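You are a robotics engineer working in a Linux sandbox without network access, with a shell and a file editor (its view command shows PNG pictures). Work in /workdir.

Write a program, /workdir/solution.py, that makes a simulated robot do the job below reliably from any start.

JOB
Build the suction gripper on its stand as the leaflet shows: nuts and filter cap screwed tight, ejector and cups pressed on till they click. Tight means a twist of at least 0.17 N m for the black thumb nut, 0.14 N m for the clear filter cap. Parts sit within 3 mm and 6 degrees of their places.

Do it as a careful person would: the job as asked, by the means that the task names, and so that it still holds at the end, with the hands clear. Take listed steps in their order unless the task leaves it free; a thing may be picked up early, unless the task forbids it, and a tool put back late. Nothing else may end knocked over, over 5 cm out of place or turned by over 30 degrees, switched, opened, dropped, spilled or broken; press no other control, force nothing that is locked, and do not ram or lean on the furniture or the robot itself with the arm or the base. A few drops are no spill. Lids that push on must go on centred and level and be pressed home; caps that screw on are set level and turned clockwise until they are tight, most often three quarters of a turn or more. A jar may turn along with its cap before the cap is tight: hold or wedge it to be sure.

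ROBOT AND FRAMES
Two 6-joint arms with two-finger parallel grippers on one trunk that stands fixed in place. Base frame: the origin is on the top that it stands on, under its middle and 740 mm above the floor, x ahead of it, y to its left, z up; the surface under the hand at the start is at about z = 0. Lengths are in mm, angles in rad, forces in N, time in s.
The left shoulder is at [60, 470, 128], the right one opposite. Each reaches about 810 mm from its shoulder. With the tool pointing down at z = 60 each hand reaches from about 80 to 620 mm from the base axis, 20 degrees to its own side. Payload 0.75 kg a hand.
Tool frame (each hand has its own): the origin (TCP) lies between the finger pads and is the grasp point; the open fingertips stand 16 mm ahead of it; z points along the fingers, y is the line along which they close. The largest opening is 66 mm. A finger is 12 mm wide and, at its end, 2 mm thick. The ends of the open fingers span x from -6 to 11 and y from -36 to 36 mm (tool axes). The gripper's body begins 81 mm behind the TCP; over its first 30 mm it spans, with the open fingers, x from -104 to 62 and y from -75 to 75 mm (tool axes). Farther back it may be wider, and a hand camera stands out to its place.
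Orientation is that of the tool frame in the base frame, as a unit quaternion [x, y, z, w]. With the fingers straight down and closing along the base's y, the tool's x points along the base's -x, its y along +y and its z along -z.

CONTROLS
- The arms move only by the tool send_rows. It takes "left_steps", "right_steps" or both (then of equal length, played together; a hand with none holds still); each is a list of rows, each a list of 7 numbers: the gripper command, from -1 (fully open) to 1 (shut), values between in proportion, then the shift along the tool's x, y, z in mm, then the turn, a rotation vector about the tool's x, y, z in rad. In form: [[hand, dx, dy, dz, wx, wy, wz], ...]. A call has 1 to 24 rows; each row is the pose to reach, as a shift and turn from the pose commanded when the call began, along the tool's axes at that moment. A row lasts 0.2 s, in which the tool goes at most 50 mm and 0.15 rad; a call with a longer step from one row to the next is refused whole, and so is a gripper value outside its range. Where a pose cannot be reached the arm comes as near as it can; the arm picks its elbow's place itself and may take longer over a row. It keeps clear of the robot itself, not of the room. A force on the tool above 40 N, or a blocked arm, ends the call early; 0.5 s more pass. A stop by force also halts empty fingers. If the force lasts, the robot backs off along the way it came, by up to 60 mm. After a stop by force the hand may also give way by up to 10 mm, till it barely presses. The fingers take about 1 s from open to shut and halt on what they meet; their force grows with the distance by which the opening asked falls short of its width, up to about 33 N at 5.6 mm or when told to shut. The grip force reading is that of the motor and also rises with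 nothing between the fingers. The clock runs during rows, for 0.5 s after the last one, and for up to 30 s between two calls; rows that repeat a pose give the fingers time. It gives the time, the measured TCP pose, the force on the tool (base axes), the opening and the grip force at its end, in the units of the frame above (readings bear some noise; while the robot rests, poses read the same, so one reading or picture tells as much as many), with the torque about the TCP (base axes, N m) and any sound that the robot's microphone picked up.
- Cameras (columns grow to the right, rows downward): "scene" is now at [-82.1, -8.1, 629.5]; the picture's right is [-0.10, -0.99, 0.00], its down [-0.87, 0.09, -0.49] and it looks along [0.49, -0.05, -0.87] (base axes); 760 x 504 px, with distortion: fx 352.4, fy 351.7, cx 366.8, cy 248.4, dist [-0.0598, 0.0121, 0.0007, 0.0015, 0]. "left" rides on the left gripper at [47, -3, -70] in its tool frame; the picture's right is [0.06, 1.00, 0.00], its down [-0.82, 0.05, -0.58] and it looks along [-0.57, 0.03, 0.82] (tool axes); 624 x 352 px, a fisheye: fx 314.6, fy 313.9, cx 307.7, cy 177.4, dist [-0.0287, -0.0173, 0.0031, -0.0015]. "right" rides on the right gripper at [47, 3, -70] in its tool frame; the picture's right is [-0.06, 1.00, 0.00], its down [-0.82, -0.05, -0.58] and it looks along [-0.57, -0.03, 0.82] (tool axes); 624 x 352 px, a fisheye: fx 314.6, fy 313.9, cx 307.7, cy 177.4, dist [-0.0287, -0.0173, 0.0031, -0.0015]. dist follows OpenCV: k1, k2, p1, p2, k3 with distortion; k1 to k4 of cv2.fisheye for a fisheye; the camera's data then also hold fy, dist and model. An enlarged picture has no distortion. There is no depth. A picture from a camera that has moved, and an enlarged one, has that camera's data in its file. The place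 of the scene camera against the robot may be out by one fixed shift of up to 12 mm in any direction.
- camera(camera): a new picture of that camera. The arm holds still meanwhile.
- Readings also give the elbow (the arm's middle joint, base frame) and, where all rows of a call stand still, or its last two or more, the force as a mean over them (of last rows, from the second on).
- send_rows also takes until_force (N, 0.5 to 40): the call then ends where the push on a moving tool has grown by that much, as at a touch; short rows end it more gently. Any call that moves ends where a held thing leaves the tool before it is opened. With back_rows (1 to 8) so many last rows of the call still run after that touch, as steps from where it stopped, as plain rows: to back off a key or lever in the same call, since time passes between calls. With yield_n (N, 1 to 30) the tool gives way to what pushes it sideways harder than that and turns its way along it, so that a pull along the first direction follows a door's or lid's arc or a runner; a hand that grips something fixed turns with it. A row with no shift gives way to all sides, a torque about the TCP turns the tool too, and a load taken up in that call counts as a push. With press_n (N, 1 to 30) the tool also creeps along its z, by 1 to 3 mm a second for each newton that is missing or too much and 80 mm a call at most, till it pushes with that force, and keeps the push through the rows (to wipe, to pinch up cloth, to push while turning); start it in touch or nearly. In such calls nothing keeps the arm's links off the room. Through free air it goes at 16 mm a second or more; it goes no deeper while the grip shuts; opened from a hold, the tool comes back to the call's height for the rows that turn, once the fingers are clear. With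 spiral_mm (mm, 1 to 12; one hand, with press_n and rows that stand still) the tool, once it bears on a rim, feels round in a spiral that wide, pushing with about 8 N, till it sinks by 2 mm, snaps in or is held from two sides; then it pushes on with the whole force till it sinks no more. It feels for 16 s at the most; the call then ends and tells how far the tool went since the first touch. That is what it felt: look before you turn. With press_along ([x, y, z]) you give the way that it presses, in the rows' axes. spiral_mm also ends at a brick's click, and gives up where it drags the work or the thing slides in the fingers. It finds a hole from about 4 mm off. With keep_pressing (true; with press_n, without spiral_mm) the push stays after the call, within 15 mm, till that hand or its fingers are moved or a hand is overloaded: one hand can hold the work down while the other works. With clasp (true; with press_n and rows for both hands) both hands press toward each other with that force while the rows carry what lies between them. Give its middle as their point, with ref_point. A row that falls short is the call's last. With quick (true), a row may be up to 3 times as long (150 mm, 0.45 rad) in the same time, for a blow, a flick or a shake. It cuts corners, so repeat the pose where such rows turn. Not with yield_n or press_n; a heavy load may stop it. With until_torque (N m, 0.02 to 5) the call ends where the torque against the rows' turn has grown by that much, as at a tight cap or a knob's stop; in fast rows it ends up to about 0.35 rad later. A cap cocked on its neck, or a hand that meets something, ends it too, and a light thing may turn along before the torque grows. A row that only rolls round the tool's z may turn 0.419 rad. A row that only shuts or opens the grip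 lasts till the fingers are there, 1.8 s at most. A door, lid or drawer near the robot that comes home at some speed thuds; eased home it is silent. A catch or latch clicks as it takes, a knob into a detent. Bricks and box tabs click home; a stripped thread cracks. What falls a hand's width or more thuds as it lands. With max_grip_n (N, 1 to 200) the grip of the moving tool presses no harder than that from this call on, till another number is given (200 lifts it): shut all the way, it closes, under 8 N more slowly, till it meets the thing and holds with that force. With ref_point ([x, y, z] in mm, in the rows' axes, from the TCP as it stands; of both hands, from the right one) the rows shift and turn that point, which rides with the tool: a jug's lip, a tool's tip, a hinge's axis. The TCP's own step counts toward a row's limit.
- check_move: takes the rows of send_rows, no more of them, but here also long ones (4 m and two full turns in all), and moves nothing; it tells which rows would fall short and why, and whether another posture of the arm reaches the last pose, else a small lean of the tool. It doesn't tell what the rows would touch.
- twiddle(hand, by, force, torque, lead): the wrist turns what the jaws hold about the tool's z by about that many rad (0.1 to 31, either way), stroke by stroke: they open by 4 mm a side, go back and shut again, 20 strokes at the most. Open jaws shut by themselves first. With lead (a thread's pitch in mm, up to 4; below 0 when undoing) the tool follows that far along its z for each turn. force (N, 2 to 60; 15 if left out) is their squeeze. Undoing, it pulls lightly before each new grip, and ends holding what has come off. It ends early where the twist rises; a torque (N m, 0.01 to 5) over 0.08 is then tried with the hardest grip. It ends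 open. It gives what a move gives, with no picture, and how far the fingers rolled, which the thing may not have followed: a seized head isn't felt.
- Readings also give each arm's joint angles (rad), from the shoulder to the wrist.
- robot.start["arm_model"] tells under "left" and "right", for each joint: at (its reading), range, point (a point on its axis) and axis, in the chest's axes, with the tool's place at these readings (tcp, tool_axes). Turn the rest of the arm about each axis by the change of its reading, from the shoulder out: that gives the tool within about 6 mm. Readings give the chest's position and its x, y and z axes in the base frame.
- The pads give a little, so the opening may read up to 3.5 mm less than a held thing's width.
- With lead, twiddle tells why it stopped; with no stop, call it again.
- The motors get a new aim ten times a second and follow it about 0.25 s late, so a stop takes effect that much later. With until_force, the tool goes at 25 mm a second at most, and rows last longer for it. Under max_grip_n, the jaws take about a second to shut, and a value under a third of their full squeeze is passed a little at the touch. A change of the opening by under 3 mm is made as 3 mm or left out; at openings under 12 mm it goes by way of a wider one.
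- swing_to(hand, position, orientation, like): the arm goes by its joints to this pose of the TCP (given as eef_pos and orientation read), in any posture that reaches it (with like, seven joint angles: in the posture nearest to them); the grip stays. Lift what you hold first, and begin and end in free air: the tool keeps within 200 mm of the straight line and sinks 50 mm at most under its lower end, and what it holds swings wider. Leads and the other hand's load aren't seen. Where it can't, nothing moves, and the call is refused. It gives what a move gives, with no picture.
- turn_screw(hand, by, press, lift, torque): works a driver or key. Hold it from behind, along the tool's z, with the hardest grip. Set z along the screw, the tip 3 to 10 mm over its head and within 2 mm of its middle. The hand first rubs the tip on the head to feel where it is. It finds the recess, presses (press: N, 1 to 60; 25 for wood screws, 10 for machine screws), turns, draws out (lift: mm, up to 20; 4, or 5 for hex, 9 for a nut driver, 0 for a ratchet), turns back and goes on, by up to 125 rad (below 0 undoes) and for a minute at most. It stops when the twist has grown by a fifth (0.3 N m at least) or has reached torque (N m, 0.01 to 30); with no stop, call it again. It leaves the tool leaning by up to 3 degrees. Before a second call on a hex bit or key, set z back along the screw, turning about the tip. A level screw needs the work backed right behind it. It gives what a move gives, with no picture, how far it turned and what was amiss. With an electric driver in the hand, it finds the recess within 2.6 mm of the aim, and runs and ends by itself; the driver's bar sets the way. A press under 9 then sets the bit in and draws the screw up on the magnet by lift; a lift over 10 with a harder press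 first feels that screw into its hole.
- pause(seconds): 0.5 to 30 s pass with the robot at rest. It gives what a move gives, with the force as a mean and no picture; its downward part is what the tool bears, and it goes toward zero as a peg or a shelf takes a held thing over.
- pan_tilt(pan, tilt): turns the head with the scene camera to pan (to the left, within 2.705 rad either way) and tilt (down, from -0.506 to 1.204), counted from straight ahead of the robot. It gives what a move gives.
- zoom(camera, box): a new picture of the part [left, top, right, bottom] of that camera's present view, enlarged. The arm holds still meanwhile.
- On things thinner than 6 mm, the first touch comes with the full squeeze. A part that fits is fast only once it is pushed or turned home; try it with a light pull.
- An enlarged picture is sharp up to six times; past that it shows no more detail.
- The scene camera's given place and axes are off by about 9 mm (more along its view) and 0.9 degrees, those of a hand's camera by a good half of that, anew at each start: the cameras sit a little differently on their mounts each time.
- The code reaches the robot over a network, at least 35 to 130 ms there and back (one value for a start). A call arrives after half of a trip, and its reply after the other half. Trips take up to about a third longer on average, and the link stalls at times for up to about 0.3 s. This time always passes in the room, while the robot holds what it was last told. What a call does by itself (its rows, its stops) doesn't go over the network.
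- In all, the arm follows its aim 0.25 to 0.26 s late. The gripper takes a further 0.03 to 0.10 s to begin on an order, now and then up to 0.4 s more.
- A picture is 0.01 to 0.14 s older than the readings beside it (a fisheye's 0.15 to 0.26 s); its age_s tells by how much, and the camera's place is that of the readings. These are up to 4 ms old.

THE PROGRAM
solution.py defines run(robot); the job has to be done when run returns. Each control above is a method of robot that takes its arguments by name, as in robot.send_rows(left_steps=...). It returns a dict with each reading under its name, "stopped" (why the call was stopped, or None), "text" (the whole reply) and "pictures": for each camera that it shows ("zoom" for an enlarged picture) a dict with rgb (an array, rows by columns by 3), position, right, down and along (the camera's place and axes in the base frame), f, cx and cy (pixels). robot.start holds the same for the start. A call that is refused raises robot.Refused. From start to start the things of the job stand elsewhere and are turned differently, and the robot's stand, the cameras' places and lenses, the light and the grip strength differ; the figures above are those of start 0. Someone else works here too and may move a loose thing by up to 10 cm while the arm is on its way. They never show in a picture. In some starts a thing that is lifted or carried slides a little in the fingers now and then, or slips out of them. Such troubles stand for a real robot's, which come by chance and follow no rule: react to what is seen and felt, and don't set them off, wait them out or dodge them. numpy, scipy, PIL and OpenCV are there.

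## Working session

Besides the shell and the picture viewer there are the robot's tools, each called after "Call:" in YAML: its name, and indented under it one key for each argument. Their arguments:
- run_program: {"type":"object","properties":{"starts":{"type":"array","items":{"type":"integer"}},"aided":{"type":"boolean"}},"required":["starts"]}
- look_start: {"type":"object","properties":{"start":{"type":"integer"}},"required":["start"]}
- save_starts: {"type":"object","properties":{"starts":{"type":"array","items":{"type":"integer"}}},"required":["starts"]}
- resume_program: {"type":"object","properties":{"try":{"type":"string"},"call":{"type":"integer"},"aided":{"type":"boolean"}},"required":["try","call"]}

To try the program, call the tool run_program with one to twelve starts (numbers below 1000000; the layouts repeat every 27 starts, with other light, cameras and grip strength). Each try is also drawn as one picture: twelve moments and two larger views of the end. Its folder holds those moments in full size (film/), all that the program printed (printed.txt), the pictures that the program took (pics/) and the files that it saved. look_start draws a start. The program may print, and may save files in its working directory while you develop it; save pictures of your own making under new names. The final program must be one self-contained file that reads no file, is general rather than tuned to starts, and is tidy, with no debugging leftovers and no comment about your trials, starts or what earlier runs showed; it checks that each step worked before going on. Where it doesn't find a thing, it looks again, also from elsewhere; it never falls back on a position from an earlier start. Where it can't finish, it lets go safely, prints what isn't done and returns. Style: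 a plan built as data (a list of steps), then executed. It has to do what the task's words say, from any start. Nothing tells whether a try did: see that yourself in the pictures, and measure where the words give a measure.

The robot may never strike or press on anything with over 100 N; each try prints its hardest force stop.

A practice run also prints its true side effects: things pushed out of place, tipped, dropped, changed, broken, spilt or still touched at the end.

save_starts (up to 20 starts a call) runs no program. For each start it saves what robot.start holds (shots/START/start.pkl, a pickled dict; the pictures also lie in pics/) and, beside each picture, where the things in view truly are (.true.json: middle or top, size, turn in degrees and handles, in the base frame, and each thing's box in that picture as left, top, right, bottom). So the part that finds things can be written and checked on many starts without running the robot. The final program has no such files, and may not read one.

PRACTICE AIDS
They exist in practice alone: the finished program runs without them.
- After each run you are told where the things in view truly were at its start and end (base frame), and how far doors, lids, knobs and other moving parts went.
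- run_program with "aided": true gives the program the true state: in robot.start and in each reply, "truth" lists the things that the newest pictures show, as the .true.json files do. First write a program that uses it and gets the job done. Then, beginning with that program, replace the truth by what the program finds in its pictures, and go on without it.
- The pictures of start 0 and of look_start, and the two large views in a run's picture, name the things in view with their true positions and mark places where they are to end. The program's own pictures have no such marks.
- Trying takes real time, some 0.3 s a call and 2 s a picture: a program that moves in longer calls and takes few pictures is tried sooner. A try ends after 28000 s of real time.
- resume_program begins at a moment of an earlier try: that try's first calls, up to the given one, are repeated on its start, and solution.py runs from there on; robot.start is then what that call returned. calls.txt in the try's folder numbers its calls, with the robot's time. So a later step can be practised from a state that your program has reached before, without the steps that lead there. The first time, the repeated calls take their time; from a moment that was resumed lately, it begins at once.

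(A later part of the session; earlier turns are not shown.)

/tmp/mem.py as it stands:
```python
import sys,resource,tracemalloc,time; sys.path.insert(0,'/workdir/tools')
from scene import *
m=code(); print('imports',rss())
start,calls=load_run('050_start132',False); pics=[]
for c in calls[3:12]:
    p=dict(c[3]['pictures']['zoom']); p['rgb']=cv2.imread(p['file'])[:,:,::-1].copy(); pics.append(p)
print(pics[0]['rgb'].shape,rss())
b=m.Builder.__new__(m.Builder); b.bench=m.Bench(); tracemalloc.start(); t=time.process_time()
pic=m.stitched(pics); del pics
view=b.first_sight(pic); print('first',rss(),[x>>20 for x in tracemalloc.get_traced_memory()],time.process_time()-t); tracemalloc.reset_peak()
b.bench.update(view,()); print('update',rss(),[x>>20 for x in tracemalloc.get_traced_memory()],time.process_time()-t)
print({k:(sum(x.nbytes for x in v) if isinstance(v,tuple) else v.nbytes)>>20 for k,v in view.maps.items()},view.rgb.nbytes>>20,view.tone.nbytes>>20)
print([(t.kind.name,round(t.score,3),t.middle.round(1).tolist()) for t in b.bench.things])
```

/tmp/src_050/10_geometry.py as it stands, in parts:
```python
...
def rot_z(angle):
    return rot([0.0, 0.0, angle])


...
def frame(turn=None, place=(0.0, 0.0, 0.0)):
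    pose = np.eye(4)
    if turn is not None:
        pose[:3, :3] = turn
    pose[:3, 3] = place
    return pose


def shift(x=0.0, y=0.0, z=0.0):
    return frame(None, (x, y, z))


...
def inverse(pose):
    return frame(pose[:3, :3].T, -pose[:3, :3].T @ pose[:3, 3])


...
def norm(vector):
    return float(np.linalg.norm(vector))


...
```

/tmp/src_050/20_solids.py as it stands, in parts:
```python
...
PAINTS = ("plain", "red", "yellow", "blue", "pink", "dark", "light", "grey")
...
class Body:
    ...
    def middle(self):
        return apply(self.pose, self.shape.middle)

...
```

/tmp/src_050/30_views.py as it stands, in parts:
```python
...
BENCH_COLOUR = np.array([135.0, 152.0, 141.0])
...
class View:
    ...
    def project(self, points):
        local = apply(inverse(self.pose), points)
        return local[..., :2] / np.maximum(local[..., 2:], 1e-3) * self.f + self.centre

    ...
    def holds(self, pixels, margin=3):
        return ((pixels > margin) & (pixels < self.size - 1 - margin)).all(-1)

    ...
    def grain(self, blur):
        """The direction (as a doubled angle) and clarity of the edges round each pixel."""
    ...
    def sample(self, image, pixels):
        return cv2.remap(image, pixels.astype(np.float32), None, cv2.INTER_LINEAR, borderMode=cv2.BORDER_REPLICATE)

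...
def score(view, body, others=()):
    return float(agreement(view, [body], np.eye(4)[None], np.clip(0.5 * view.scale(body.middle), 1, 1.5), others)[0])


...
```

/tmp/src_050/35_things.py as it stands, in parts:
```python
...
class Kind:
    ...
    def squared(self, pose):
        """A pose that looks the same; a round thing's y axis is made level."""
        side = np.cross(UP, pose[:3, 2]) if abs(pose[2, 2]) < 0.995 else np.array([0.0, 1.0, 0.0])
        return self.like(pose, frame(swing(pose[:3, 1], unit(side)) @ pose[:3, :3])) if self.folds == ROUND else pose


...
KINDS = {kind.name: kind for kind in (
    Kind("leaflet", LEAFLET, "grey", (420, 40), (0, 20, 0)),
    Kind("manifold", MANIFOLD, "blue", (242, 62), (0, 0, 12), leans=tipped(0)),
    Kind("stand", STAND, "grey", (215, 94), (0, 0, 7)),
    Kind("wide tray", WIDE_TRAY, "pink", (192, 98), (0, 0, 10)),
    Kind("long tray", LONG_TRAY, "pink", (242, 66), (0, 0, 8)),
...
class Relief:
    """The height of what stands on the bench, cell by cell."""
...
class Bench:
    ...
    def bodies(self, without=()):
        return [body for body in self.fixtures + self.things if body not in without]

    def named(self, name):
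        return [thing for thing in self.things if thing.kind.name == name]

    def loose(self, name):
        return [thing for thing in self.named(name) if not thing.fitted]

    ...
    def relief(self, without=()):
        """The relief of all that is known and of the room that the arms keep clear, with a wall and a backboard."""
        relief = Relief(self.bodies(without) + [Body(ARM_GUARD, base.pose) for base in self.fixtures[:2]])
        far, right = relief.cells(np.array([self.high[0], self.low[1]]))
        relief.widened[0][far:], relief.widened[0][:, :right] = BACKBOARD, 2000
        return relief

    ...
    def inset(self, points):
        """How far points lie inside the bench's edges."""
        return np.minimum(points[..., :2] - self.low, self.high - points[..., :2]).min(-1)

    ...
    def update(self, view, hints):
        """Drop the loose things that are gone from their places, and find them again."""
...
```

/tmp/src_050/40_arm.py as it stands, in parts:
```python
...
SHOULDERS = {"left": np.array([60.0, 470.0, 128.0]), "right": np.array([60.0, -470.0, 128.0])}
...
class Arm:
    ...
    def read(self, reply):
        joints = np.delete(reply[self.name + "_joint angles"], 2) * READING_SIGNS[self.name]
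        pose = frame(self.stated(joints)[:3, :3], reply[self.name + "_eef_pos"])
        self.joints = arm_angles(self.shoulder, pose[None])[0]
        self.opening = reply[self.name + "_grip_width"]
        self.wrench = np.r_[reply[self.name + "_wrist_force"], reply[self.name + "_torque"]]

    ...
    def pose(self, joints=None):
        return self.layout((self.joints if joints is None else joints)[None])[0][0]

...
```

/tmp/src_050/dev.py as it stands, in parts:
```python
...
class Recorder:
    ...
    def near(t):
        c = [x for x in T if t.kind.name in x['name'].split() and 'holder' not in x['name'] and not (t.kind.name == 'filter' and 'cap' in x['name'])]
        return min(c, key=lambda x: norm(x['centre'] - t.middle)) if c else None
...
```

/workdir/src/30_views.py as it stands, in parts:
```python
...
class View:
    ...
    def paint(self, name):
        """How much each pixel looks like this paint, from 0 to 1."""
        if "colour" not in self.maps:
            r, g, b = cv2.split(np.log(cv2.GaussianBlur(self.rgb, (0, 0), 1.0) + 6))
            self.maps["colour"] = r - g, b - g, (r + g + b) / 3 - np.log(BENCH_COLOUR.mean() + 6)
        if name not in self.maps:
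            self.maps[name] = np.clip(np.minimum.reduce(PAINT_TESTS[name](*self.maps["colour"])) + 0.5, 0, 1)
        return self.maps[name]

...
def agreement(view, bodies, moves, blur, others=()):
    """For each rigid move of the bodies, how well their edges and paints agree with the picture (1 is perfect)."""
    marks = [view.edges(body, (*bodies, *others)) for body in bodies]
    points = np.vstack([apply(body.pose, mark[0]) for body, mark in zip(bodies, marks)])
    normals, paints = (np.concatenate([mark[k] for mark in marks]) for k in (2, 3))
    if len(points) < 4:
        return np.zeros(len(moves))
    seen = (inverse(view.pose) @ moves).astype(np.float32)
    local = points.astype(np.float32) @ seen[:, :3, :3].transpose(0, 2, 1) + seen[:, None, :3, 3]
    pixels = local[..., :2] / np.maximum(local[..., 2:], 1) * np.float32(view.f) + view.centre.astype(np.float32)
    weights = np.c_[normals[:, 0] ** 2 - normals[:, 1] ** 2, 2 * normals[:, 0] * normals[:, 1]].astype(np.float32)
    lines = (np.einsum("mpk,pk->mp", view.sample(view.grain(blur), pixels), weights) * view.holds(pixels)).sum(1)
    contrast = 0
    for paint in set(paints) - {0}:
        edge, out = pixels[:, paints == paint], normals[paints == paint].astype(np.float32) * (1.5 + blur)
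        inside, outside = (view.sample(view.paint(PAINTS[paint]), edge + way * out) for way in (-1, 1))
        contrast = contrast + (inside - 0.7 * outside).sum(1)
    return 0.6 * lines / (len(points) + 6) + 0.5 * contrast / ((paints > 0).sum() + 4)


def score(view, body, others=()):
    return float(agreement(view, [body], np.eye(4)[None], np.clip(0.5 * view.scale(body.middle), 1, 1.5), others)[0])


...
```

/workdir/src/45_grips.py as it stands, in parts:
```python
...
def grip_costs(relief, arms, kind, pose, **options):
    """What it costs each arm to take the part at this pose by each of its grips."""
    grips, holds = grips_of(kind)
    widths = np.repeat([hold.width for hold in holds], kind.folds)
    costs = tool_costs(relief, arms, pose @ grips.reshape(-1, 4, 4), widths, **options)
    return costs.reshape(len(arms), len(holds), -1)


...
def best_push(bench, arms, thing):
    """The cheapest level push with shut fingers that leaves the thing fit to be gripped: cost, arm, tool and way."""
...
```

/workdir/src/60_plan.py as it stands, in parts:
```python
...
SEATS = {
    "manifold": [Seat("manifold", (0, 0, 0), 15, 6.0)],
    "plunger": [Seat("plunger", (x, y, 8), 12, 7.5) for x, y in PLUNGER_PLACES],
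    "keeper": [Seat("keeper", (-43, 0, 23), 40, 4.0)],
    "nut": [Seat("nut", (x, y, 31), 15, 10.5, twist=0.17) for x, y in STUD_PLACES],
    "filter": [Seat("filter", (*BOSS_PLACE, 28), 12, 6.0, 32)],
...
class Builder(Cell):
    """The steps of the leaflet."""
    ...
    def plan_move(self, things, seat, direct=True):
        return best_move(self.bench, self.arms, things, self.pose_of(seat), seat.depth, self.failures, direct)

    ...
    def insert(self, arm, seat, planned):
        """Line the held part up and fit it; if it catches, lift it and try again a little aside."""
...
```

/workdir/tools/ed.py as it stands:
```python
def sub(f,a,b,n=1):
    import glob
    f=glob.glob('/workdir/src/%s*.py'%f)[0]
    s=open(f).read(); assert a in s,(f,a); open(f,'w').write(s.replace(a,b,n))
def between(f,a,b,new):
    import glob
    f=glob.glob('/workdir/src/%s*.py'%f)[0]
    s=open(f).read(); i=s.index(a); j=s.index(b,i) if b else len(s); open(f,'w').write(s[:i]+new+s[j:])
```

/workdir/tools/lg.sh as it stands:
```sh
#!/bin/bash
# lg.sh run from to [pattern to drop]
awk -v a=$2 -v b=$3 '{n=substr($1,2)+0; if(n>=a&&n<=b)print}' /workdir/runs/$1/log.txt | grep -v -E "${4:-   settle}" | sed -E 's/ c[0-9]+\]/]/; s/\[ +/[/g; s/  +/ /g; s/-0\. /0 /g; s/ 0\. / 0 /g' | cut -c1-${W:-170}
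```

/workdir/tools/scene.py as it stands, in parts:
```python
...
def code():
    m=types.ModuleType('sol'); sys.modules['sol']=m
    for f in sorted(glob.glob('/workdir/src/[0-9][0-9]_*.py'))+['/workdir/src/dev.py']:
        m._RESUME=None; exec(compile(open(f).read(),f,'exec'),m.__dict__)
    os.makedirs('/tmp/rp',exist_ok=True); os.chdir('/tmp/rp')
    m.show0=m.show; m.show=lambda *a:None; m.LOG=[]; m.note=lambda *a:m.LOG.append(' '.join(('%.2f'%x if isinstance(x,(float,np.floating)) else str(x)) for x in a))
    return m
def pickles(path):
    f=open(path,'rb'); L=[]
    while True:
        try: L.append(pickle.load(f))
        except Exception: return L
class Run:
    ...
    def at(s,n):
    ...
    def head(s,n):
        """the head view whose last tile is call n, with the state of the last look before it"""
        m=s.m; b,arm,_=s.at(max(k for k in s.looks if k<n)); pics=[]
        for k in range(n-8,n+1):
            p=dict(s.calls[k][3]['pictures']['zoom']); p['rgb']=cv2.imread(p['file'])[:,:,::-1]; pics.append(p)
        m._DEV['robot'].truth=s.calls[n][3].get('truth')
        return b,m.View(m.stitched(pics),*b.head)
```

```bash
cd /workdir; cat > /tmp/t24.py <<'EOF'
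import sys,time; sys.path.insert(0,'/workdir/tools')
from scene import *
m=code(); exec(sys.argv[1])
R=Run(m,'050_start124'); b,view=R.head(800); B=b.bench
for a in b.arms: a.part=None; a.fix=np.eye(4)
for t in B.loose('cup'): t.lost=True
B.update(view,())
b.seated={m.SEATS['manifold'][0]:B.named('manifold')[0]}
for t in B.loose('cup'):
    print(t.middle.round(1),t.pose[:3,2].round(2),t.score)
    mv=b.plan_move([t],m.SEATS['cup'][3]); print('  ',mv.cost,mv.hold[:2])
    t0=time.process_time(); p=m.best_push(B,b.arms,t); print(time.process_time()-t0)
    if np.isfinite(p[0]): print(p[0],p[1].name,p[2].round(2),p[3].round())
    else: print(p)
    uv=view.project(t.middle[None])[0].astype(int)
    c=np.clip(view.rgb[:,:,::-1],0,255).astype(np.uint8)[uv[1]-200:uv[1]+250,uv[0]-300:uv[0]+300]
    cv2.imwrite('/tmp/a.png',cv2.resize(c,None,fx=1.5,fy=1.5,interpolation=cv2.INTER_CUBIC))
EOF
python3 /tmp/t24.py "pass"; python3 /tmp/t24.py "m.ARM_GUARD=m.Shape(m.Lathe([(111,0),(111,70)]),spacing=3)"; cat src/25_drawings.py | sed -n 45,79p
```

```text
[ 198.4 -408.8   10.5] [-0.1 -1.   0. ] 0.6991501463784111
   inf ((0, 0, 17), 8)
0.41742230099999933
56.44688329312096 right [[   0.5    0.9   -0.2  199.7]
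 [   0.8   -0.5   -0.3 -376.1]
 [  -0.3    0.    -0.9   20.1]
 [   0.     0.     0.     1. ]] [ -0. -45.   0.]
[ 198.4 -408.8   10.5] [-0.1 -1.   0. ] 0.6991501463784111
   17.074717992139107 ((0, 0, 13.5), 15)
0.5269996079999997
43.94346718257205 right [[  -0.    -1.    -0.   198.3]
 [  -0.9    0.    -0.3 -370.1]
 [   0.3    0.    -0.9   18. ]
 [   0.     0.     0.     1. ]] [ -0. -45.   0.]
    block((-9, 9), (-20, 20), (8, 37), "grey"), block((-5, 5), (-7, 17), (0, 8), "dark"),
    Lathe([(6.9, 37), (6.9, 55.5)], "yellow", at=(0, 9.7)),
    Lathe([(5.2, 37), (5.2, 44), (4.3, 44), (4.3, 53)], at=(0, -10.7)),
    Lathe([(4.6, 53), (4.6, 56)], "blue", at=(0, -10.7)))
LEAFLET = Shape(Prism([(x, y, z) for x in (-210, 210) for y, z in ((0, 0), (146, 265), (193, 0))], "grey"), spacing=3)
ARM_BASE = Shape(
    Prism([(a * x, b * y, z) for x, y in ((101.6, 42.1), (42.1, 101.6))
           for a in (-1, 1) for b in (-1, 1) for z in (0, 7.5)], "dark"),
    block((-140, -60), (-55.3, 55.3), (0, 7.5), "dark"),
    rough=[Lathe([(68, 7), (68, 128)]), block((-200, -62), (-47, 47), (0, 70))], spacing=3)
ARM_GUARD = Shape(Lathe([(116, 0), (116, 70)]), spacing=3)
MAST = Shape(
    Lathe([(54, 0), (54, 12)], at=(4, 0)), block((-42, 46), (-42, 42), (0, 70)),
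    Prism([(x, y, z) for x, z in ((-40, 70), (30, 70), (-125, 420), (-60, 420)) for y in (-24, 24)]), spacing=3)


@functools.cache
def hand_shape(opening):
    """A hand in its tool frame, with its fingers so many mm apart."""
    blade = [(x, y, z) for z, xs, ys in ((16, (-1.6, 8.5), (0, 1.5)), (-25, (-16.5, 16.5), (4.3, 19.3)))
             for x in xs for y in ys]
    root = [(x, y, z) for z, half, outer in ((-24, 16.5, 20), (-38, 24, 29), (-81, 30, 29))
            for x in (-half, half) for y in (4.5, outer)]
    blades, roots = ([Prism([(x, side * (y + opening / 2), z) for x, y, z in corners], "dark") for side in (-1, 1)]
                     for corners in (blade, root))
    spur = Prism([(x, y, z) for x, z in ((-102, -96), (-64, -114), (-73, -134), (-111, -117)) for y in (-21, 21)])
    palm = [block((-28, 28), (-66, 66), (-105, -81)), block((-32, 32), (-32, 32), (-200, -105)), spur]
    return Shape(*blades, rough=[*roots, *palm], spacing=16)


@functools.cache
def hand_points(opening):
    """Points on the fingers' blades, and on the rest of the hand with its camera."""
    solids = [*hand_shape(opening).solids, block((32, 62), (-14, 14), (-105, -62))]
    return [np.vstack([solid.skin(step) for solid in group]) for group, step in ((solids[:2], 5), (solids[2:], 18))]
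```

View /tmp/a.png

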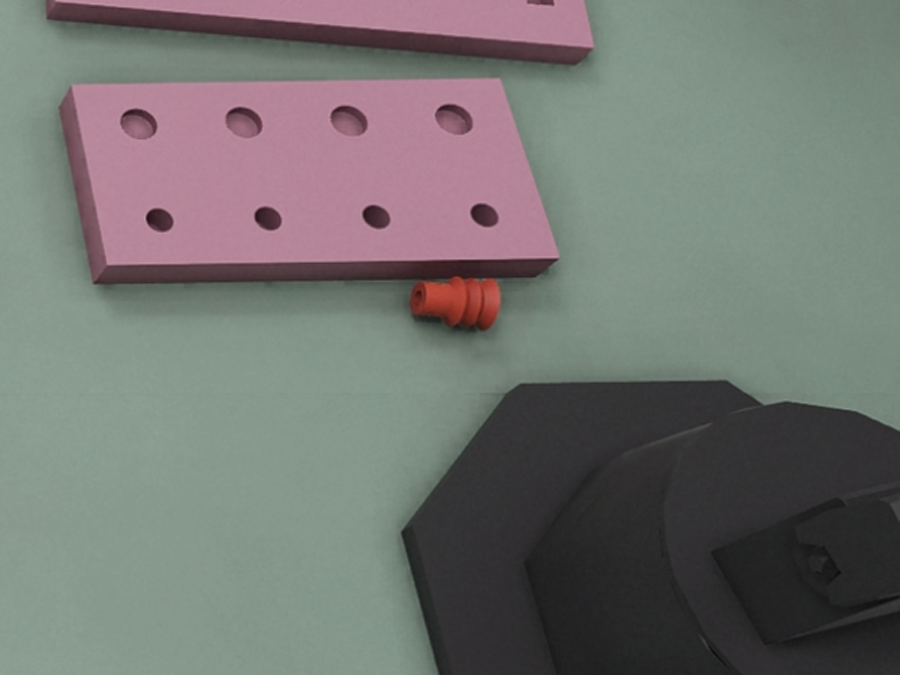

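```bash
cd /workdir; sed -i 's/Lathe(\[(116, 0), (116, 70)\])/Lathe([(111, 0), (111, 70)])/' src/25_drawings.py; cat > /tmp/mc6.py <<'EOF'
# parts moved by up to 10 cm from their places: which share can't be taken, and does a push help?   mc6.py KIND "code" N runs...
import sys,re,time,collections; sys.path.insert(0,'/workdir/tools')
from scene import *
m=code(); name=sys.argv[1]; exec(sys.argv[2]); N=int(sys.argv[3]); rng=np.random.default_rng(1); res=[]
STEP={'plunger':6,'nut':9,'filter':12,'cap':13,'ejector':15,'cup':19}; step=STEP[name]
for run in sys.argv[4:]:
    R=Run(m,run); S=pickles(f'/workdir/runs/{run}/states.pkl')
    st=[s for s in S if s['step']==step]
    if not st: continue
    n=max(k for k in R.looks if k<=st[0]['call']); b,arm,view=R.at(n); B=b.bench; arm.part=None
    for a in b.arms: a.fix=np.eye(4)
    kind=m.KINDS[name]; man=B.named('manifold')[0]
    t=[t for t in B.loose(name) if m.norm(t.middle[:2]-man.middle[:2])>60 or t.middle[2]<45][-1]
    B.things=[x for x in B.things if x is t or x.fitted or not x.kind.small]
    rel=B.relief([t]); bare=m.Relief(B.bodies([t])); trays=B.named('wide tray')+B.named('long tray'); near=m.Relief(trays)
    for k in range(N):
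        while True:
            p=trays[rng.integers(len(trays))].middle[:2]+rng.uniform(-1,1,2)*[130,190]
            rests=kind.rests+kind.odd
            lying=[r for r in rests if abs(r[2,2])<0.2]; up=[r for r in rests if abs(r[2,2])>0.99]
            rests=up if rng.uniform()<0.3 else lying
            t.pose=m.shift(*p)@m.frame(m.rot_z(rng.uniform(0,6.3)))@rests[rng.integers(len(rests))]
            if bare.at(t.skin).max()<1 and near.at(t.skin,60).max()>5 and B.inset(t.middle)>20: break
        t.pose=kind.squared(t.pose)
        c=m.grip_costs(rel,b.arms,kind,t.pose).min(); pc=np.nan
        if np.isinf(c):
            pu=m.best_push(B,b.arms,t); pc=pu[0]
            print(run,t.middle.round(),t.pose[:3,2].round(1),'base',round(min(m.norm(t.middle[:2]-s[:2]) for s in m.SHOULDERS.values())),'tray',min(g for g in (0,4,8,16,30,60) if near.at(t.skin,g).max()>5),'wall',round(t.middle[1]-B.low[1]),'push',round(pc,1),None if pu[3] is None else pu[3].round(),flush=True)
        res.append((c,pc))
res=np.array(res); print(name,len(res),'inf %.3f'%np.isinf(res[:,0]).mean(),'rescued',(res[:,1]<40).sum(),'of',np.isinf(res[:,0]).sum())
EOF
ls runs | tail -30; time python3 /tmp/mc6.py cup "pass" 60 050_start122 050_start123 050_start124 050_start125 050_start126 050_start127 050_start128 050_start129 050_start130 050_start131
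```

```text
045_start17
045_start18
045_start19
045_start20
045_start21
045_start22
045_start23
045_start24
045_start25
046_start14
046_start15
046_start20
046_start21
046_start23
046_start25
047_start14
048_start14
049_start14
050_start122
050_start123
050_start124
050_start125
050_start126
050_start127
050_start128
050_start129
050_start130
050_start131
050_start132
050_start133
050_start122 [ 200. -341.   10.] [-0.2 -1.   0. ] base 190 tray 4 wall 223 push 2.9 [ -0. -45.   0.]
cup 600 inf 0.002 rescued 1 of 1
real	1m22.404s
user	1m18.666s
sys	0m3.180s
```

```bash
cd /workdir; R="050_start122 050_start123 050_start124 050_start125 050_start126 050_start127 050_start128 050_start129 050_start130 050_start131"; (for k in plunger nut filter; do python3 /tmp/mc6.py $k "pass" 50 $R; done > /tmp/o1.txt 2>&1 &) ; for k in cap ejector; do python3 /tmp/mc6.py $k "pass" 50 $R; done; sleep 60; cat /tmp/o1.txt
```

```text
050_start128 [ 159. -391.   16.] [-1.  -0.1 -0. ] base 126 tray 30 wall 173 push inf None
cap 500 inf 0.002 rescued 0 of 1
050_start123 [ 145. -367.    9.] [-0.3  0.9  0. ] base 133 tray 30 wall 297 push inf None
050_start126 [ 156. -403.   28.] [0. 0. 1.] base 117 tray 60 wall 161 push inf None
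ejector 500 inf 0.004 rescued 0 of 2
050_start122 [ 180. -410.    7.] [ 0.8 -0.6 -0.1] base 134 tray 60 wall 154 push 2.7 [-22.  82.   0.]
050_start123 [ 188. -447.    7.] [ 0.5 -0.9 -0.1] base 130 tray 30 wall 217 push 5.2 [-22.  82.   0.]
050_start123 [ 329. -200.    7.] [ 0.6  0.8 -0.1] base 381 tray 16 wall 464 push inf None
050_start124 [ 167. -524.    7.] [-0.4 -0.9 -0.1] base 120 tray 60 wall 140 push 20.6 [23. 39.  0.]
050_start125 [ 131. -355.    7.] [ 0.9 -0.4 -0.1] base 136 tray 60 wall 209 push 1.7 [ 74. -43.   0.]
050_start125 [ 167. -412.    7.] [ 0.3 -0.9 -0.1] base 122 tray 60 wall 152 push 5.5 [-42.  74.   0.]
050_start127 [ 167. -413.    7.] [ 0.6 -0.8 -0.1] base 121 tray 60 wall 151 push 6.8 [-42.  74.   0.]
050_start127 [ 179. -425.    7.] [ 0.7 -0.7 -0.1] base 127 tray 60 wall 139 push 4.6 [-42.  74.   0.]
050_start128 [ 422. -206.    7.] [-0.  -1.  -0.1] base 448 tray 4 wall 358 push 2.1 [ 0. 85.  0.]
050_start129 [ 154. -386.    7.] [ 0.6 -0.8 -0.1] base 126 tray 60 wall 182 push 3.5 [-42.  74.   0.]
```

```bash
cd /workdir; sleep 100; cat /tmp/o1.txt | tail -12; cat build.sh; cat src/dev.py; ls exp; cat exp/mid.py; grep -n "STEP\|TROUBLE" runs/050_start124/log.txt | tail -14
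```

```text
050_start125 [ 131. -355.    7.] [ 0.9 -0.4 -0.1] base 136 tray 60 wall 209 push 1.7 [ 74. -43.   0.]
050_start125 [ 167. -412.    7.] [ 0.3 -0.9 -0.1] base 122 tray 60 wall 152 push 5.5 [-42.  74.   0.]
050_start127 [ 167. -413.    7.] [ 0.6 -0.8 -0.1] base 121 tray 60 wall 151 push 6.8 [-42.  74.   0.]
050_start127 [ 179. -425.    7.] [ 0.7 -0.7 -0.1] base 127 tray 60 wall 139 push 4.6 [-42.  74.   0.]
050_start128 [ 422. -206.    7.] [-0.  -1.  -0.1] base 448 tray 4 wall 358 push 2.1 [ 0. 85.  0.]
050_start129 [ 154. -386.    7.] [ 0.6 -0.8 -0.1] base 126 tray 60 wall 182 push 3.5 [-42.  74.   0.]
plunger 500 inf 0.020 rescued 9 of 10
050_start124 [ 163. -408.   12.] [-0.3 -1.   0. ] base 120 tray 60 wall 256 push inf None
050_start131 [ 158. -542.   12.] [-1.   0.2  0. ] base 122 tray 60 wall 122 push inf None
050_start131 [ 183. -484.   12.] [-0.6  0.8  0. ] base 124 tray 4 wall 180 push inf None
nut 500 inf 0.006 rescued 0 of 3
050_start126 [ 146. -384.    7.] [-1.   0.3  0. ] base 122 tray 60 wall 180 push inf None
#!/bin/bash
# build.sh [run step]  -> development solution.py
cd /workdir
{ for f in src/[0-9][0-9]_*.py; do cat $f; echo; echo; done; if [ -n "$1" ]; then echo "_RESUME = ('$1', $2, ${3:-0})"; else echo "_RESUME = None"; fi; cat src/dev.py; cat ${EXTRA:-/dev/null}; } > solution.py
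python3 -c "import ast;ast.parse(open('/workdir/solution.py').read())" && python3 -m pyflakes solution.py 2>/dev/null | head
# ---- development harness
import pickle as _pickle, time as _time, traceback as _tb, os as _os, json as _json
cv2.setNumThreads(1)
np.set_printoptions(linewidth=220, suppress=True, precision=1)
class Recorder:
    def __init__(s, robot):
        s._r = robot; s.start = robot.start; s.Refused = robot.Refused; s.n = 0; s.t = 0; s.truth = None
        s._f = open('rec.pkl', 'wb'); _pickle.dump(robot.start, s._f)
    def __getattr__(s, name):
        def call(**kw):
            s.n += 1
            r = getattr(s._r, name)(**kw); s.t = r.get('time', s.t); s.truth = r.get('truth', s.truth)
            d = dict(r); d['pictures'] = {k: {a: b for a, b in v.items() if a != 'rgb'} for k, v in r['pictures'].items()}
            _pickle.dump((s.n, name, kw, d), s._f); s._f.flush()
            if r.get('stopped'): note('STOPPED', name, r['stopped'])
            extra = [l for l in r['text'].split('\n') if l and not l.startswith(('time', 'left_', 'right_', 'chest', 'head', 'left joints', 'right joints'))]
            if extra and name not in ('zoom', 'camera'): note('TEXT', name, ' / '.join(extra)[:600])
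            return r
        return call
_DEV = {}
def note(*a):
    if 'log' not in _DEV: _DEV['log'] = open('log.txt', 'w')
    R = _DEV.get('robot')
    print('[%d %.0fs c%.0f]' % (R.n, R.t, _time.process_time()) if R else '', *[('%.2f' % x if isinstance(x, (float, np.floating)) else x) for x in a], file=_DEV['log'], flush=True)
def show(view, bodies, tag):
    im = np.clip(view.rgb[:, :, ::-1], 0, 255).astype(np.uint8).copy()
    for b in bodies:
        P, uv, n, pt = view.edges(b, bodies, 9.0)
        if not len(P): continue
        pl, st = view.steps_across(uv, n, 3); ok = ((np.abs(pl) < 1.2) & (st > 0)).any(1)
        for u, o in zip(uv, ok): cv2.circle(im, tuple((u * 16).astype(int)), 16, (0, 255, 0) if o else (255, 0, 255), -1, cv2.LINE_AA, 4)
    _os.makedirs('dbg', exist_ok=True); n = _DEV['robot'].n
    cv2.putText(im, '%d %s' % (n, tag), (5, 22), 0, 0.7, (0, 255, 255), 2)
    cv2.imwrite('dbg/%04d_%s.jpg' % (n, tag.replace(' ', '_')), im)
    with open('views.pkl', 'ab') as f: _pickle.dump((n, tag, view.pose, [(r.pose) for r in view.riders], [(b.kind.name, b.pose) for b in bodies if isinstance(b, Thing)]), f)
def _plain(a): return {k: (v.__dict__ if isinstance(v, Sketch) else v) for k, v in a.__dict__.items() if k not in ('robot', 'part')}
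def deg6(g): return np.asarray(g) * [1, 1, 1, 57.3, 57.3, 57.3]
def checkpoint(builder, number):
    B = builder.bench; R = _DEV['robot']
    st = dict(step=number, call=R.n, time=R.t, pictures={k: v for k, v in R.start['pictures'].items()} if number == 0 else None, head=builder.head, low=B.low, high=B.high,
              rests=[b.pose for b in B.fixtures[3:]], things=[(t.kind.name, t.pose, t.fitted, t.score) for t in B.things],
              seated=[(tuple(s)[:2], B.things.index(t)) for s, t in builder.seated.items() if t in B.things],
              arms=[_plain(a) for a in builder.arms])
    if _DEV.get('pictures') and st['pictures'] is None and not _DEV.get('saved'): st['pictures'] = _DEV['pictures']
    _DEV['saved'] = True
    with open('states.pkl', 'ab') as f: _pickle.dump(st, f)
def resume(builder):
    _DEV['builder'] = builder
    if not _RESUME: return 0
    run, step, call = _RESUME; f = open('/workdir/runs/%s/states.pkl' % run, 'rb'); S = []
    while True:
        try: S.append(_pickle.load(f))
        except EOFError: break
    st = [s for s in S if s['step'] == step and s['call'] >= call][0]; B = builder.bench
    _DEV['robot'].n = st['call']
    builder.head, B.low, B.high = st['head'], st['low'], st['high']
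    B.fixtures += [Body(KEEPER_REST, p) for p in st['rests']]
    for n, p, fitted, sc in st['things']:
        t = Thing(KINDS[n], p); t.fitted, t.score = fitted, sc; B.things.append(t)
    seats = [s.seat for s in PLAN if s.seat]; builder.done = set(PLAN[:step]); builder.begun = {s.seat for s in PLAN[:step] if s.seat}
    for (name, place), k in st['seated']:
        builder.seated[min((s for s in seats if s.part == name), key=lambda s: norm(np.subtract(s.place, place)))] = B.things[k]
    for a, d in zip(builder.arms, st['arms']):
        a.__dict__.update(d); a.sketch = None; was = a.joints; a.read(_DEV['now']); a.aim = a.joints
        note('resumed', a.name, deg6(gap(a.pose(), a.pose(was))))
    return step
_run = run
def run(robot):
    _DEV['robot'] = R = Recorder(robot)
    if _RESUME:
        _DEV['now'] = robot.start
        _DEV['pictures'] = _pickle.load(open('/workdir/runs/%s/states.pkl' % _RESUME[0], 'rb'))['pictures']
        R.start = _pickle.load(open('/workdir/runs/%s/rec.pkl' % _RESUME[0], 'rb')); R.start['pictures'] = _DEV['pictures']
    try: _run(R)
    except Exception: note(_tb.format_exc()); print(_tb.format_exc()[-150:])
def _snapshot(builder, arm):
    B = builder.bench
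    return dict(call=_DEV['robot'].n, arm=arm.name, head=builder.head, low=B.low, high=B.high, rests=[b.pose for b in B.fixtures[3:]],
                things=[(t.kind.name, t.pose, t.fitted, t.score) for t in B.things], held=B.things.index(arm.part) if arm.part in B.things else None,
                arms=[_plain(a) for a in builder.arms])
_look = Arm.look
def _look_and_dump(arm, trim):
    view = _look(arm, trim)
    if 'builder' in _DEV:
        with open('looks.pkl', 'ab') as f: _pickle.dump(_snapshot(_DEV['builder'], arm), f)
    return view
Arm.look = _look_and_dump
def true(thing, base=None):
    """the true middle less the believed one (against the base's, if given), and the true tilt"""
    T = _DEV['robot'].truth or []
    def near(t):
        c = [x for x in T if t.kind.name in x['name'].split() and 'holder' not in x['name'] and not (t.kind.name == 'filter' and 'cap' in x['name'])]
        return min(c, key=lambda x: norm(x['centre'] - t.middle)) if c else None
    x = near(thing)
    if x is None: return ''
    d = x['centre'] - thing.middle
    if base is not None:
        b = near(base) or _DEV.get(base.kind.name)
        if b is None: return ''
        _DEV[base.kind.name] = b; d = d - (b['centre'] - base.middle) * [1, 1, 0]
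    return 'TRUE%+.1f,%+.1f,%+.1f/t%d~%d' % (*d, x['tilt'], np.degrees(np.arccos(np.clip(thing.pose[2, 2], -1, 1))))
base0.py
drop.py
e1.py
e10.py
e2.py
e3.py
e4.py
e5.py
e6.py
e7.py
e8.py
e9.py
inj.py
lean_a.py
lean_b.py
mid.py
self.py
stuck.py
t1.py
t2.py
t3.py
t4.py
t5.py
upto7.py
# resume in the middle of a step, from the look at _RESUME = (run, step, call)
def _pickles(path):
    f = open(path, 'rb'); L = []
    while True:
        try: L.append(_pickle.load(f))
        except EOFError: return L
def restore(robot):
    name, step, call = _RESUME
    b = Builder(robot); _DEV['builder'] = b; B = b.bench; robot.n = call
    st = [l for l in _pickles('/workdir/runs/%s/looks.pkl' % name) if l['call'] == call][0]
    cp = [s for s in _pickles('/workdir/runs/%s/states.pkl' % name) if s['step'] == step and s['call'] <= call][-1]
    b.head, B.low, B.high = st['head'], st['low'], st['high']
    B.fixtures += [Body(KEEPER_REST, p) for p in st['rests']]
    for n, p, fitted, sc in st['things']:
        t = Thing(KINDS[n], p); t.fitted, t.score = fitted, sc; B.things.append(t)
    seats = [s.seat for s in PLAN if s.seat]; b.done = set(PLAN[:step]); b.begun = {s.seat for s in PLAN[:step + 1] if s.seat}
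    for (n, place), k in cp['seated']:
        b.seated[min((s for s in seats if s.part == n), key=lambda s: norm(np.subtract(s.place, place)))] = min(B.named(n), key=lambda t: norm(t.pose[:3, 3] - cp['things'][k][1][:3, 3]))
    for a, d in zip(b.arms, st['arms']):
        a.__dict__.update(d)
        if isinstance(d.get('sketch'), dict): a.sketch = Sketch.__new__(Sketch); a.sketch.__dict__.update(d['sketch'])
    arm = [a for a in b.arms if a.name == st['arm']][0]
    if st['held'] is not None: arm.part = B.things[st['held']]
    _DEV['seat'] = PLAN[step].seat
    return b, arm, PLAN[step].seat
860:[800 1447s c127] STEP 19 press on cup 4
862:[800 1447s c132] TROUBLE there is no way to get hold of the cup 
864:[809 1447s c133] STEP 19 press on cup 4
866:[809 1447s c137] TROUBLE there is no way to get hold of the cup 
868:[818 1447s c138] STEP 19 press on cup 4
870:[818 1447s c143] TROUBLE there is no way to get hold of the cup 
872:[827 1447s c144] STEP 19 press on cup 4
874:[827 1447s c148] TROUBLE there is no way to get hold of the cup 
876:[836 1447s c149] STEP 19 press on cup 4
878:[836 1447s c154] TROUBLE there is no way to get hold of the cup 
880:[845 1447s c155] STEP 19 press on cup 4
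882:[845 1447s c159] TROUBLE there is no way to get hold of the cup 
884:[854 1447s c160] STEP 19 press on cup 4
886:[854 1447s c165] TROUBLE there is no way to get hold of the cup 
```

```bash
cd /workdir; tail -2 /tmp/o1.txt; python3 /tmp/mem.py; python3 -c "import numpy; print(numpy.__version__)"; free -m
```

```text
050_start131 [ 171. -388.    7.] [0.3 1.  0. ] base 138 tray 16 wall 276 push inf None
filter 500 inf 0.004 rescued 0 of 2
imports (88, 88)
(505, 760, 3) (102, 102)
first (466, 557) [278, 419] 4.149267981
update (475, 557) [297, 361] 20.240851779
{'grain': 18, 7.59375: 18, 'colour': 36, 'dark': 18, 3.375: 18, 1.5: 18, 'bench': 9, 'grey': 9, 2.25: 18, 1.0: 18, 'blue': 9, 'light': 18, 'pink': 9, 'yellow': 9, 'red': 9} 27 27
[('leaflet', 0.962, [550.8, -4.4, 132.5]), ('manifold', 0.947, [156.9, 181.2, 22.9]), ('stand', 0.755, [294.3, 29.2, 21.4]), ('wide tray', 0.998, [187.5, -154.2, 9.0]), ('long tray', 0.955, [378.8, -259.8, 6.9]), ('keeper', 0.749, [451.1, 322.3, 16.0]), ('filter', 0.742, [438.5, -252.4, 11.0]), ('ejector', 0.711, [271.4, -351.8, 9.0]), ('cup', 0.689, [165.9, 21.5, 10.5]), ('plunger', 0.683, [478.5, -338.7, 27.5]), ('nut', 0.673, [161.9, -242.5, 7.4]), ('plunger', 0.668, [398.3, -44.0, 27.5]), ('nut', 0.66, [278.7, 25.8, 18.4]), ('cup', 0.656, [332.0, -272.1, 10.5]), ('plunger', 0.649, [297.2, -204.8, 27.5]), ('plunger', 0.648, [309.5, -165.1, 27.5]), ('cup', 0.631, [289.3, -291.0, 10.5]), ('cap', 0.611, [339.8, -446.7, 18.0]), ('cup', 0.605, [378.3, -159.8, 24.5])]
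2.3.5
               total        used        free      shared  buff/cache   available
Mem:            3984         405        3245          13         598        3579
Swap:              0           0           0
```

```bash
cd /workdir; cat > /tmp/e.py <<'EOF'
exec(open('/workdir/tools/ed.py').read())
sub('30',"(r + g + b) / 3 - np.log(BENCH_COLOUR.mean() + 6)","(r + g + b) / 3 - np.log(BENCH_COLOUR.mean() + 6, dtype=np.float32)")
between('30','    seen = (inverse(view.pose) @ moves)','def score(view','''    points, normals, scores = points.astype(np.float32), normals.astype(np.float32), []
    weights = np.c_[normals[:, 0] ** 2 - normals[:, 1] ** 2, 2 * normals[:, 0] * normals[:, 1]]
    for seen in np.array_split((inverse(view.pose) @ moves).astype(np.float32), len(moves) // 400 + 1):
        local = points @ seen[:, :3, :3].transpose(0, 2, 1) + seen[:, None, :3, 3]
        pixels = local[..., :2] / np.maximum(local[..., 2:], 1) * np.float32(view.f) + view.centre.astype(np.float32)
        lines = (np.einsum("mpk,pk->mp", view.sample(view.grain(blur), pixels), weights) * view.holds(pixels)).sum(1)
        contrast = 0
        for paint in set(paints) - {0}:
            edge, out = pixels[:, paints == paint], normals[paints == paint] * np.float32(1.5 + blur)
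            inside, outside = (view.sample(view.paint(PAINTS[paint]), edge + way * out) for way in (-1, 1))
            contrast = contrast + (inside - 0.7 * outside).sum(1)
        scores.append(0.6 * lines / (len(points) + 6) + 0.5 * contrast / ((paints > 0).sum() + 4))
    return np.concatenate(scores)


''')
EOF
python3 /tmp/e.py; python3 /tmp/mem.py
```

```text
imports (88, 88)
(505, 760, 3) (102, 102)
first (395, 467) [251, 337] 4.03208817
update (451, 467) [269, 334] 19.995769237
{'grain': 18, 7.59375: 18, 'colour': 27, 'dark': 9, 3.375: 18, 1.5: 18, 'bench': 9, 'grey': 9, 2.25: 18, 1.0: 18, 'blue': 9, 'light': 9, 'pink': 9, 'yellow': 9, 'red': 9} 27 27
[('leaflet', 0.962, [550.8, -4.4, 132.5]), ('manifold', 0.947, [156.9, 181.2, 22.9]), ('stand', 0.755, [294.3, 29.2, 21.4]), ('wide tray', 0.998, [187.5, -154.2, 9.0]), ('long tray', 0.955, [378.8, -259.8, 6.9]), ('keeper', 0.749, [451.1, 322.3, 16.0]), ('filter', 0.742, [438.5, -252.4, 11.0]), ('ejector', 0.711, [271.4, -351.8, 9.0]), ('cup', 0.689, [165.9, 21.5, 10.5]), ('plunger', 0.683, [478.5, -338.7, 27.5]), ('nut', 0.673, [161.9, -242.5, 7.4]), ('plunger', 0.668, [398.3, -44.0, 27.5]), ('nut', 0.66, [278.7, 25.8, 18.4]), ('cup', 0.656, [332.0, -272.1, 10.5]), ('plunger', 0.649, [297.2, -204.8, 27.5]), ('plunger', 0.648, [309.5, -165.1, 27.5]), ('cup', 0.631, [289.3, -291.0, 10.5]), ('cap', 0.611, [339.8, -446.7, 18.0]), ('cup', 0.605, [378.3, -159.8, 24.5])]
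```

```bash
cd /workdir; ./build.sh 050_start124 19 800
```

```text
(no output)
```

Call:
resume_program:
  try: "050_start124"
  call: 800
  aided: true

```text
start 124: the program ran to its end; ended at 1563 s after 58 calls; force stops 0; side effects: none; picture: runs/051_start124/film.png
truly, at the start (base frame, mm): blue manifold middle [215.0, 275.0, 23.0], turned 112.0 degrees; keeper plate middle [364.0, 264.0, 16.0], turned -101.0 degrees; white filter middle [269.0, -522.0, 11.0], turned -6.0 degrees; brass plunger middle [394.0, -66.0, 28.0], turned 106.0 degrees; brass plunger middle [245.0, -180.0, 28.0], turned 19.0 degrees; brass plunger middle [317.0, -237.0, 28.0], turned -174.0 degrees; brass plunger middle [159.0, -145.0, 28.0], turned -6.0 degrees; black thumb nut middle [387.0, -445.0, 22.0], turned -113.0 degrees; black thumb nut middle [299.0, -78.0, 20.0], turned 51.0 degrees; clear filter cap middle [231.0, -130.0, 18.0], turned 117.0 degrees; vacuum ejector middle [397.0, -200.0, 9.0], turned 95.0 degrees; red suction cup middle [193.0, -335.0, 10.0], turned 111.0 degrees; red suction cup middle [189.0, -391.0, 10.0], turned -168.0 degrees; red suction cup middle [155.0, -102.0, 10.0], turned 42.0 degrees; red suction cup middle [201.0, -264.0, 10.0], turned 39.0 degrees; leaflet middle [547.0, 65.0, 133.0], turned -91.0 degrees
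truly, at the end (base frame, mm): blue manifold middle [294.0, -71.0, 51.0], turned -90.0 degrees; keeper plate middle [294.0, -28.0, 55.0], turned -90.0 degrees; white filter middle [295.0, -172.0, 67.0], turned 178.0 degrees; brass plunger middle [310.0, -3.0, 64.0], turned -29.0 degrees; brass plunger middle [279.0, -53.0, 64.0], turned -177.0 degrees; brass plunger middle [310.0, -53.0, 64.0], turned 66.0 degrees; brass plunger middle [279.0, -3.0, 64.0], turned 69.0 degrees; black thumb nut middle [294.0, -89.0, 66.0], turned 62.0 degrees; black thumb nut middle [294.0, 33.0, 66.0], turned -75.0 degrees; clear filter cap middle [294.0, -172.0, 66.0], turned -122.0 degrees; vacuum ejector middle [294.0, -130.0, 68.0], turned -90.0 degrees; red suction cup middle [311.0, -53.0, 96.0], turned -89.0 degrees; red suction cup middle [310.0, -3.0, 95.0], turned -19.0 degrees; red suction cup middle [279.0, -3.0, 95.0], turned 155.0 degrees; red suction cup middle [278.0, -53.0, 96.0], turned 172.0 degrees; fittings holder middle [368.0, -390.0, 7.0], turned -97.0 degrees
The suction gripper is built.
```

```bash
cd /workdir; tools/lg.sh 051_start124 800 900 "settle|lower|press " | cut -c1-190 | head -50; diff -rq /tmp/src_050 src
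```

```text
[800 0s] resumed left [-0.6 -0.6 -3. -0.1 0.4 0 ]
[800 0s] resumed right [-0.1 0.1 0 0 0 0 ]
[800 0s] plan right cup 17.07 [198. -409. 10.] [160. -70. 10.] w 27 tilts [15, 2]
[802 1462s] move right cost 2.37 [199. -408. 81.] [1.7 -1.7 0.9 0.3 -0.5 -0.3]
[803 1462s] localise 0.94 w [0.7 -0.6 -1. -0.1 0 0.1]
[803 1462s] refind cup [0.58] [-0.5 0.2 -0.6 0.4 -0.1 -1.4] TRUE+1.1,-0.4,+0.1/t88~88
[805 1464s] refind cup [0.65] [-0.4 -1. -0.5 -0.3 0.1 0.7] TRUE+1.6,+0.6,+0.6/t88~88
[806 1466s] at grip [0.3 -0.3 0.5 0 -0.1 0.1]
[807 1469s] shut 22.00 [0.1 -0.5 0.1 0 -0.1 0.1]
[808 1469s] held cup [54.3 60.4] [1.4 -0.3 1.7 -0.2 0 -0.3] TRUE+0.3,-0.6,-1.1/t87~87
[810 1477s] move right cost 1.68 [148. -77. 59.] [-0.1 -2.5 -2.1 -0.4 -0.2 0.1]
[811 1477s] localise 0.63 s [-0.3 -0.3 1.7 0.1 0.5 -0.1]
[812 1477s] follow cup 1.07 [107.1] 21.40
[822 1492s] refind cup [0.69] [-1.1 0.8 0 -0.1 0.2 0.7] TRUE+1.9,-1.4,-0.4/t88~87
[822 1492s] plan right cup 2.87 [150. -76. 10.] final w 21 tilts [43, 45]
[823 1497s] move right cost 1.05 [142. -84. 69.] [0.1 -1.7 -0.6 0 -0.4 0.2]
[824 1497s] localise 0.76 msk [-0.2 0.1 2.7 0.2 0.6 0 ]
[824 1497s] refind cup [0.66] [0.6 -0.2 -0.2 -0.1 0.1 -0.1] TRUE+1.3,-1.2,-0.3/t88~87
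[826 1499s] refind cup [0.79] [0.4 0.2 0.7 0 0 0 ] TRUE+0.9,-1.4,-0.9/t88~87
[827 1502s] at grip [-0.1 0.4 0.5 0.4 0.1 0.1]
[828 1504s] shut 17.40 [3.7 -1.5 0.3 0.1 -0.2 -0.5]
[829 1504s] held cup [42.3 65.3] [0.6 0.4 1.4 -0.1 0.2 2.4] TRUE+0.6,-1.2,-2.3/t88~87
[832 1516s] move right cost 1.80 [313. -54. 145.] [-0.8 -2.9 -5.1 -0.7 0.4 -0.4]
[833 1516s] localise 0.79 msk [-0.3 -0.3 0 -0.2 0 0. ]
[833 1516s] held cup [49.9 65.1] [-0.5 0.6 2.2 -1.1 1.3 0 ] TRUE+1.5,-0.3,-2.5/t3~2
[833 1516s] line up [-2.1 -3.3 36.1 -2. 1.8 0 ] TRUE+1.6,-0.2,-2.5/t3~2
[837 1524s] localise 0.77 msk [-0.1 -0.4 -0.4 -0.3 -0.1 0.1]
[837 1524s] held cup [67.8] [-0.2 0.1 0 -0.1 0.2 0 ] TRUE+1.4,+0.4,-1.3/t0~0
[837 1524s] line up [0.4 1.5 19.9 0.1 0 0 ] TRUE+0.5,+0.5,-1.3/t0~0
[841 1532s] localise 0.78 msk [-0.1 -0.1 -0.3 -0.5 0 0.2]
[841 1532s] follow cup 0.97 [98.7] 19.60
[841 1532s] line up [-0.2 -0.1 13.4 -0.1 0.2 0 ] TRUE+0.1,+0.0,-1.8/t0~0
[847 1538s] localise 0.75 msk [-0.2 -0.8 -0.6 -0.4 0 0.2]
[847 1538s] follow cup 0.69 [95.7] [-0.7 0.5 0.1 1.9 3.1 0 ] 19.20
[847 1538s] seen cup [-0.2 -0.5 6.7 2.4 3.3 0 ] TRUE-0.7,+1.1,-1.0/t4~4
[852 1548s] TEXT send_rows heard: snap
[855 1554s] STEP 20 take the hands clear
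[856 1556s] move left cost 0.18 [380. 430. 250.] [0.8 0.8 3. 0 -0.3 0.2]
[858 1563s] move right cost 1.71 [380. -400. 250.] [-1.3 0.5 -2.5 -0.3 0.7 0 ]
Files /tmp/src_050/25_drawings.py and src/25_drawings.py differ
Files /tmp/src_050/30_views.py and src/30_views.py differ
Files /tmp/src_050/45_grips.py and src/45_grips.py differ
Files /tmp/src_050/50_cell.py and src/50_cell.py differ
Files /tmp/src_050/60_plan.py and src/60_plan.py differ
```

```bash
cd /workdir; cat > exp/push.py <<'EOF'
_pm = Builder.plan_move; _cnt = [0]
def _plan_move(self, things, seat, direct=True):
    move = _pm(self, things, seat, direct); _cnt[0] += 1
    return move._replace(cost=np.inf) if _cnt[0] in (1, 3, 4) else move
Builder.plan_move = _plan_move
EOF
EXTRA=exp/push.py ./build.sh 050_start124 19 800
```

```text
(no output)
```

Call:
resume_program:
  try: "050_start124"
  call: 800
  aided: true

```text
start 124: the program ran to its end; ended at 1680 s after 131 calls; force stops 0; side effects: none; picture: runs/052_start124/film.png
truly, at the start (base frame, mm): blue manifold middle [215.0, 275.0, 23.0], turned 112.0 degrees; keeper plate middle [364.0, 264.0, 16.0], turned -101.0 degrees; white filter middle [269.0, -522.0, 11.0], turned -6.0 degrees; brass plunger middle [394.0, -66.0, 28.0], turned 106.0 degrees; brass plunger middle [245.0, -180.0, 28.0], turned 19.0 degrees; brass plunger middle [317.0, -237.0, 28.0], turned -174.0 degrees; brass plunger middle [159.0, -145.0, 28.0], turned -6.0 degrees; black thumb nut middle [387.0, -445.0, 22.0], turned -113.0 degrees; black thumb nut middle [299.0, -78.0, 20.0], turned 51.0 degrees; clear filter cap middle [231.0, -130.0, 18.0], turned 117.0 degrees; vacuum ejector middle [397.0, -200.0, 9.0], turned 95.0 degrees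; red suction cup middle [193.0, -335.0, 10.0], turned 111.0 degrees; red suction cup middle [189.0, -391.0, 10.0], turned -168.0 degrees; red suction cup middle [155.0, -102.0, 10.0], turned 42.0 degrees; red suction cup middle [201.0, -264.0, 10.0], turned 39.0 degrees; leaflet middle [547.0, 65.0, 133.0], turned -91.0 degrees
truly, at the end (base frame, mm): blue manifold middle [295.0, -71.0, 51.0], turned -90.0 degrees; keeper plate middle [294.0, -28.0, 55.0], turned -90.0 degrees; white filter middle [295.0, -172.0, 67.0], turned 178.0 degrees; brass plunger middle [310.0, -3.0, 64.0], turned -29.0 degrees; brass plunger middle [279.0, -53.0, 64.0], turned -177.0 degrees; brass plunger middle [311.0, -53.0, 64.0], turned 66.0 degrees; brass plunger middle [279.0, -3.0, 64.0], turned 69.0 degrees; black thumb nut middle [295.0, -89.0, 66.0], turned 62.0 degrees; black thumb nut middle [295.0, 33.0, 66.0], turned -75.0 degrees; clear filter cap middle [295.0, -172.0, 66.0], turned -122.0 degrees; vacuum ejector middle [294.0, -130.0, 68.0], turned -90.0 degrees; red suction cup middle [311.0, -53.0, 96.0], turned -89.0 degrees; red suction cup middle [311.0, -3.0, 95.0], turned -19.0 degrees; red suction cup middle [279.0, -3.0, 95.0], turned 155.0 degrees; red suction cup middle [279.0, -53.0, 96.0], turned 172.0 degrees; fittings holder middle [368.0, -390.0, 7.0], turned -97.0 degrees
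press on cup 4: there was no way to get hold of the cup
press on cup 4: there was no way to get hold of the cup
press on cup 4: there was no way to get hold of the cup
The suction gripper is built.
```

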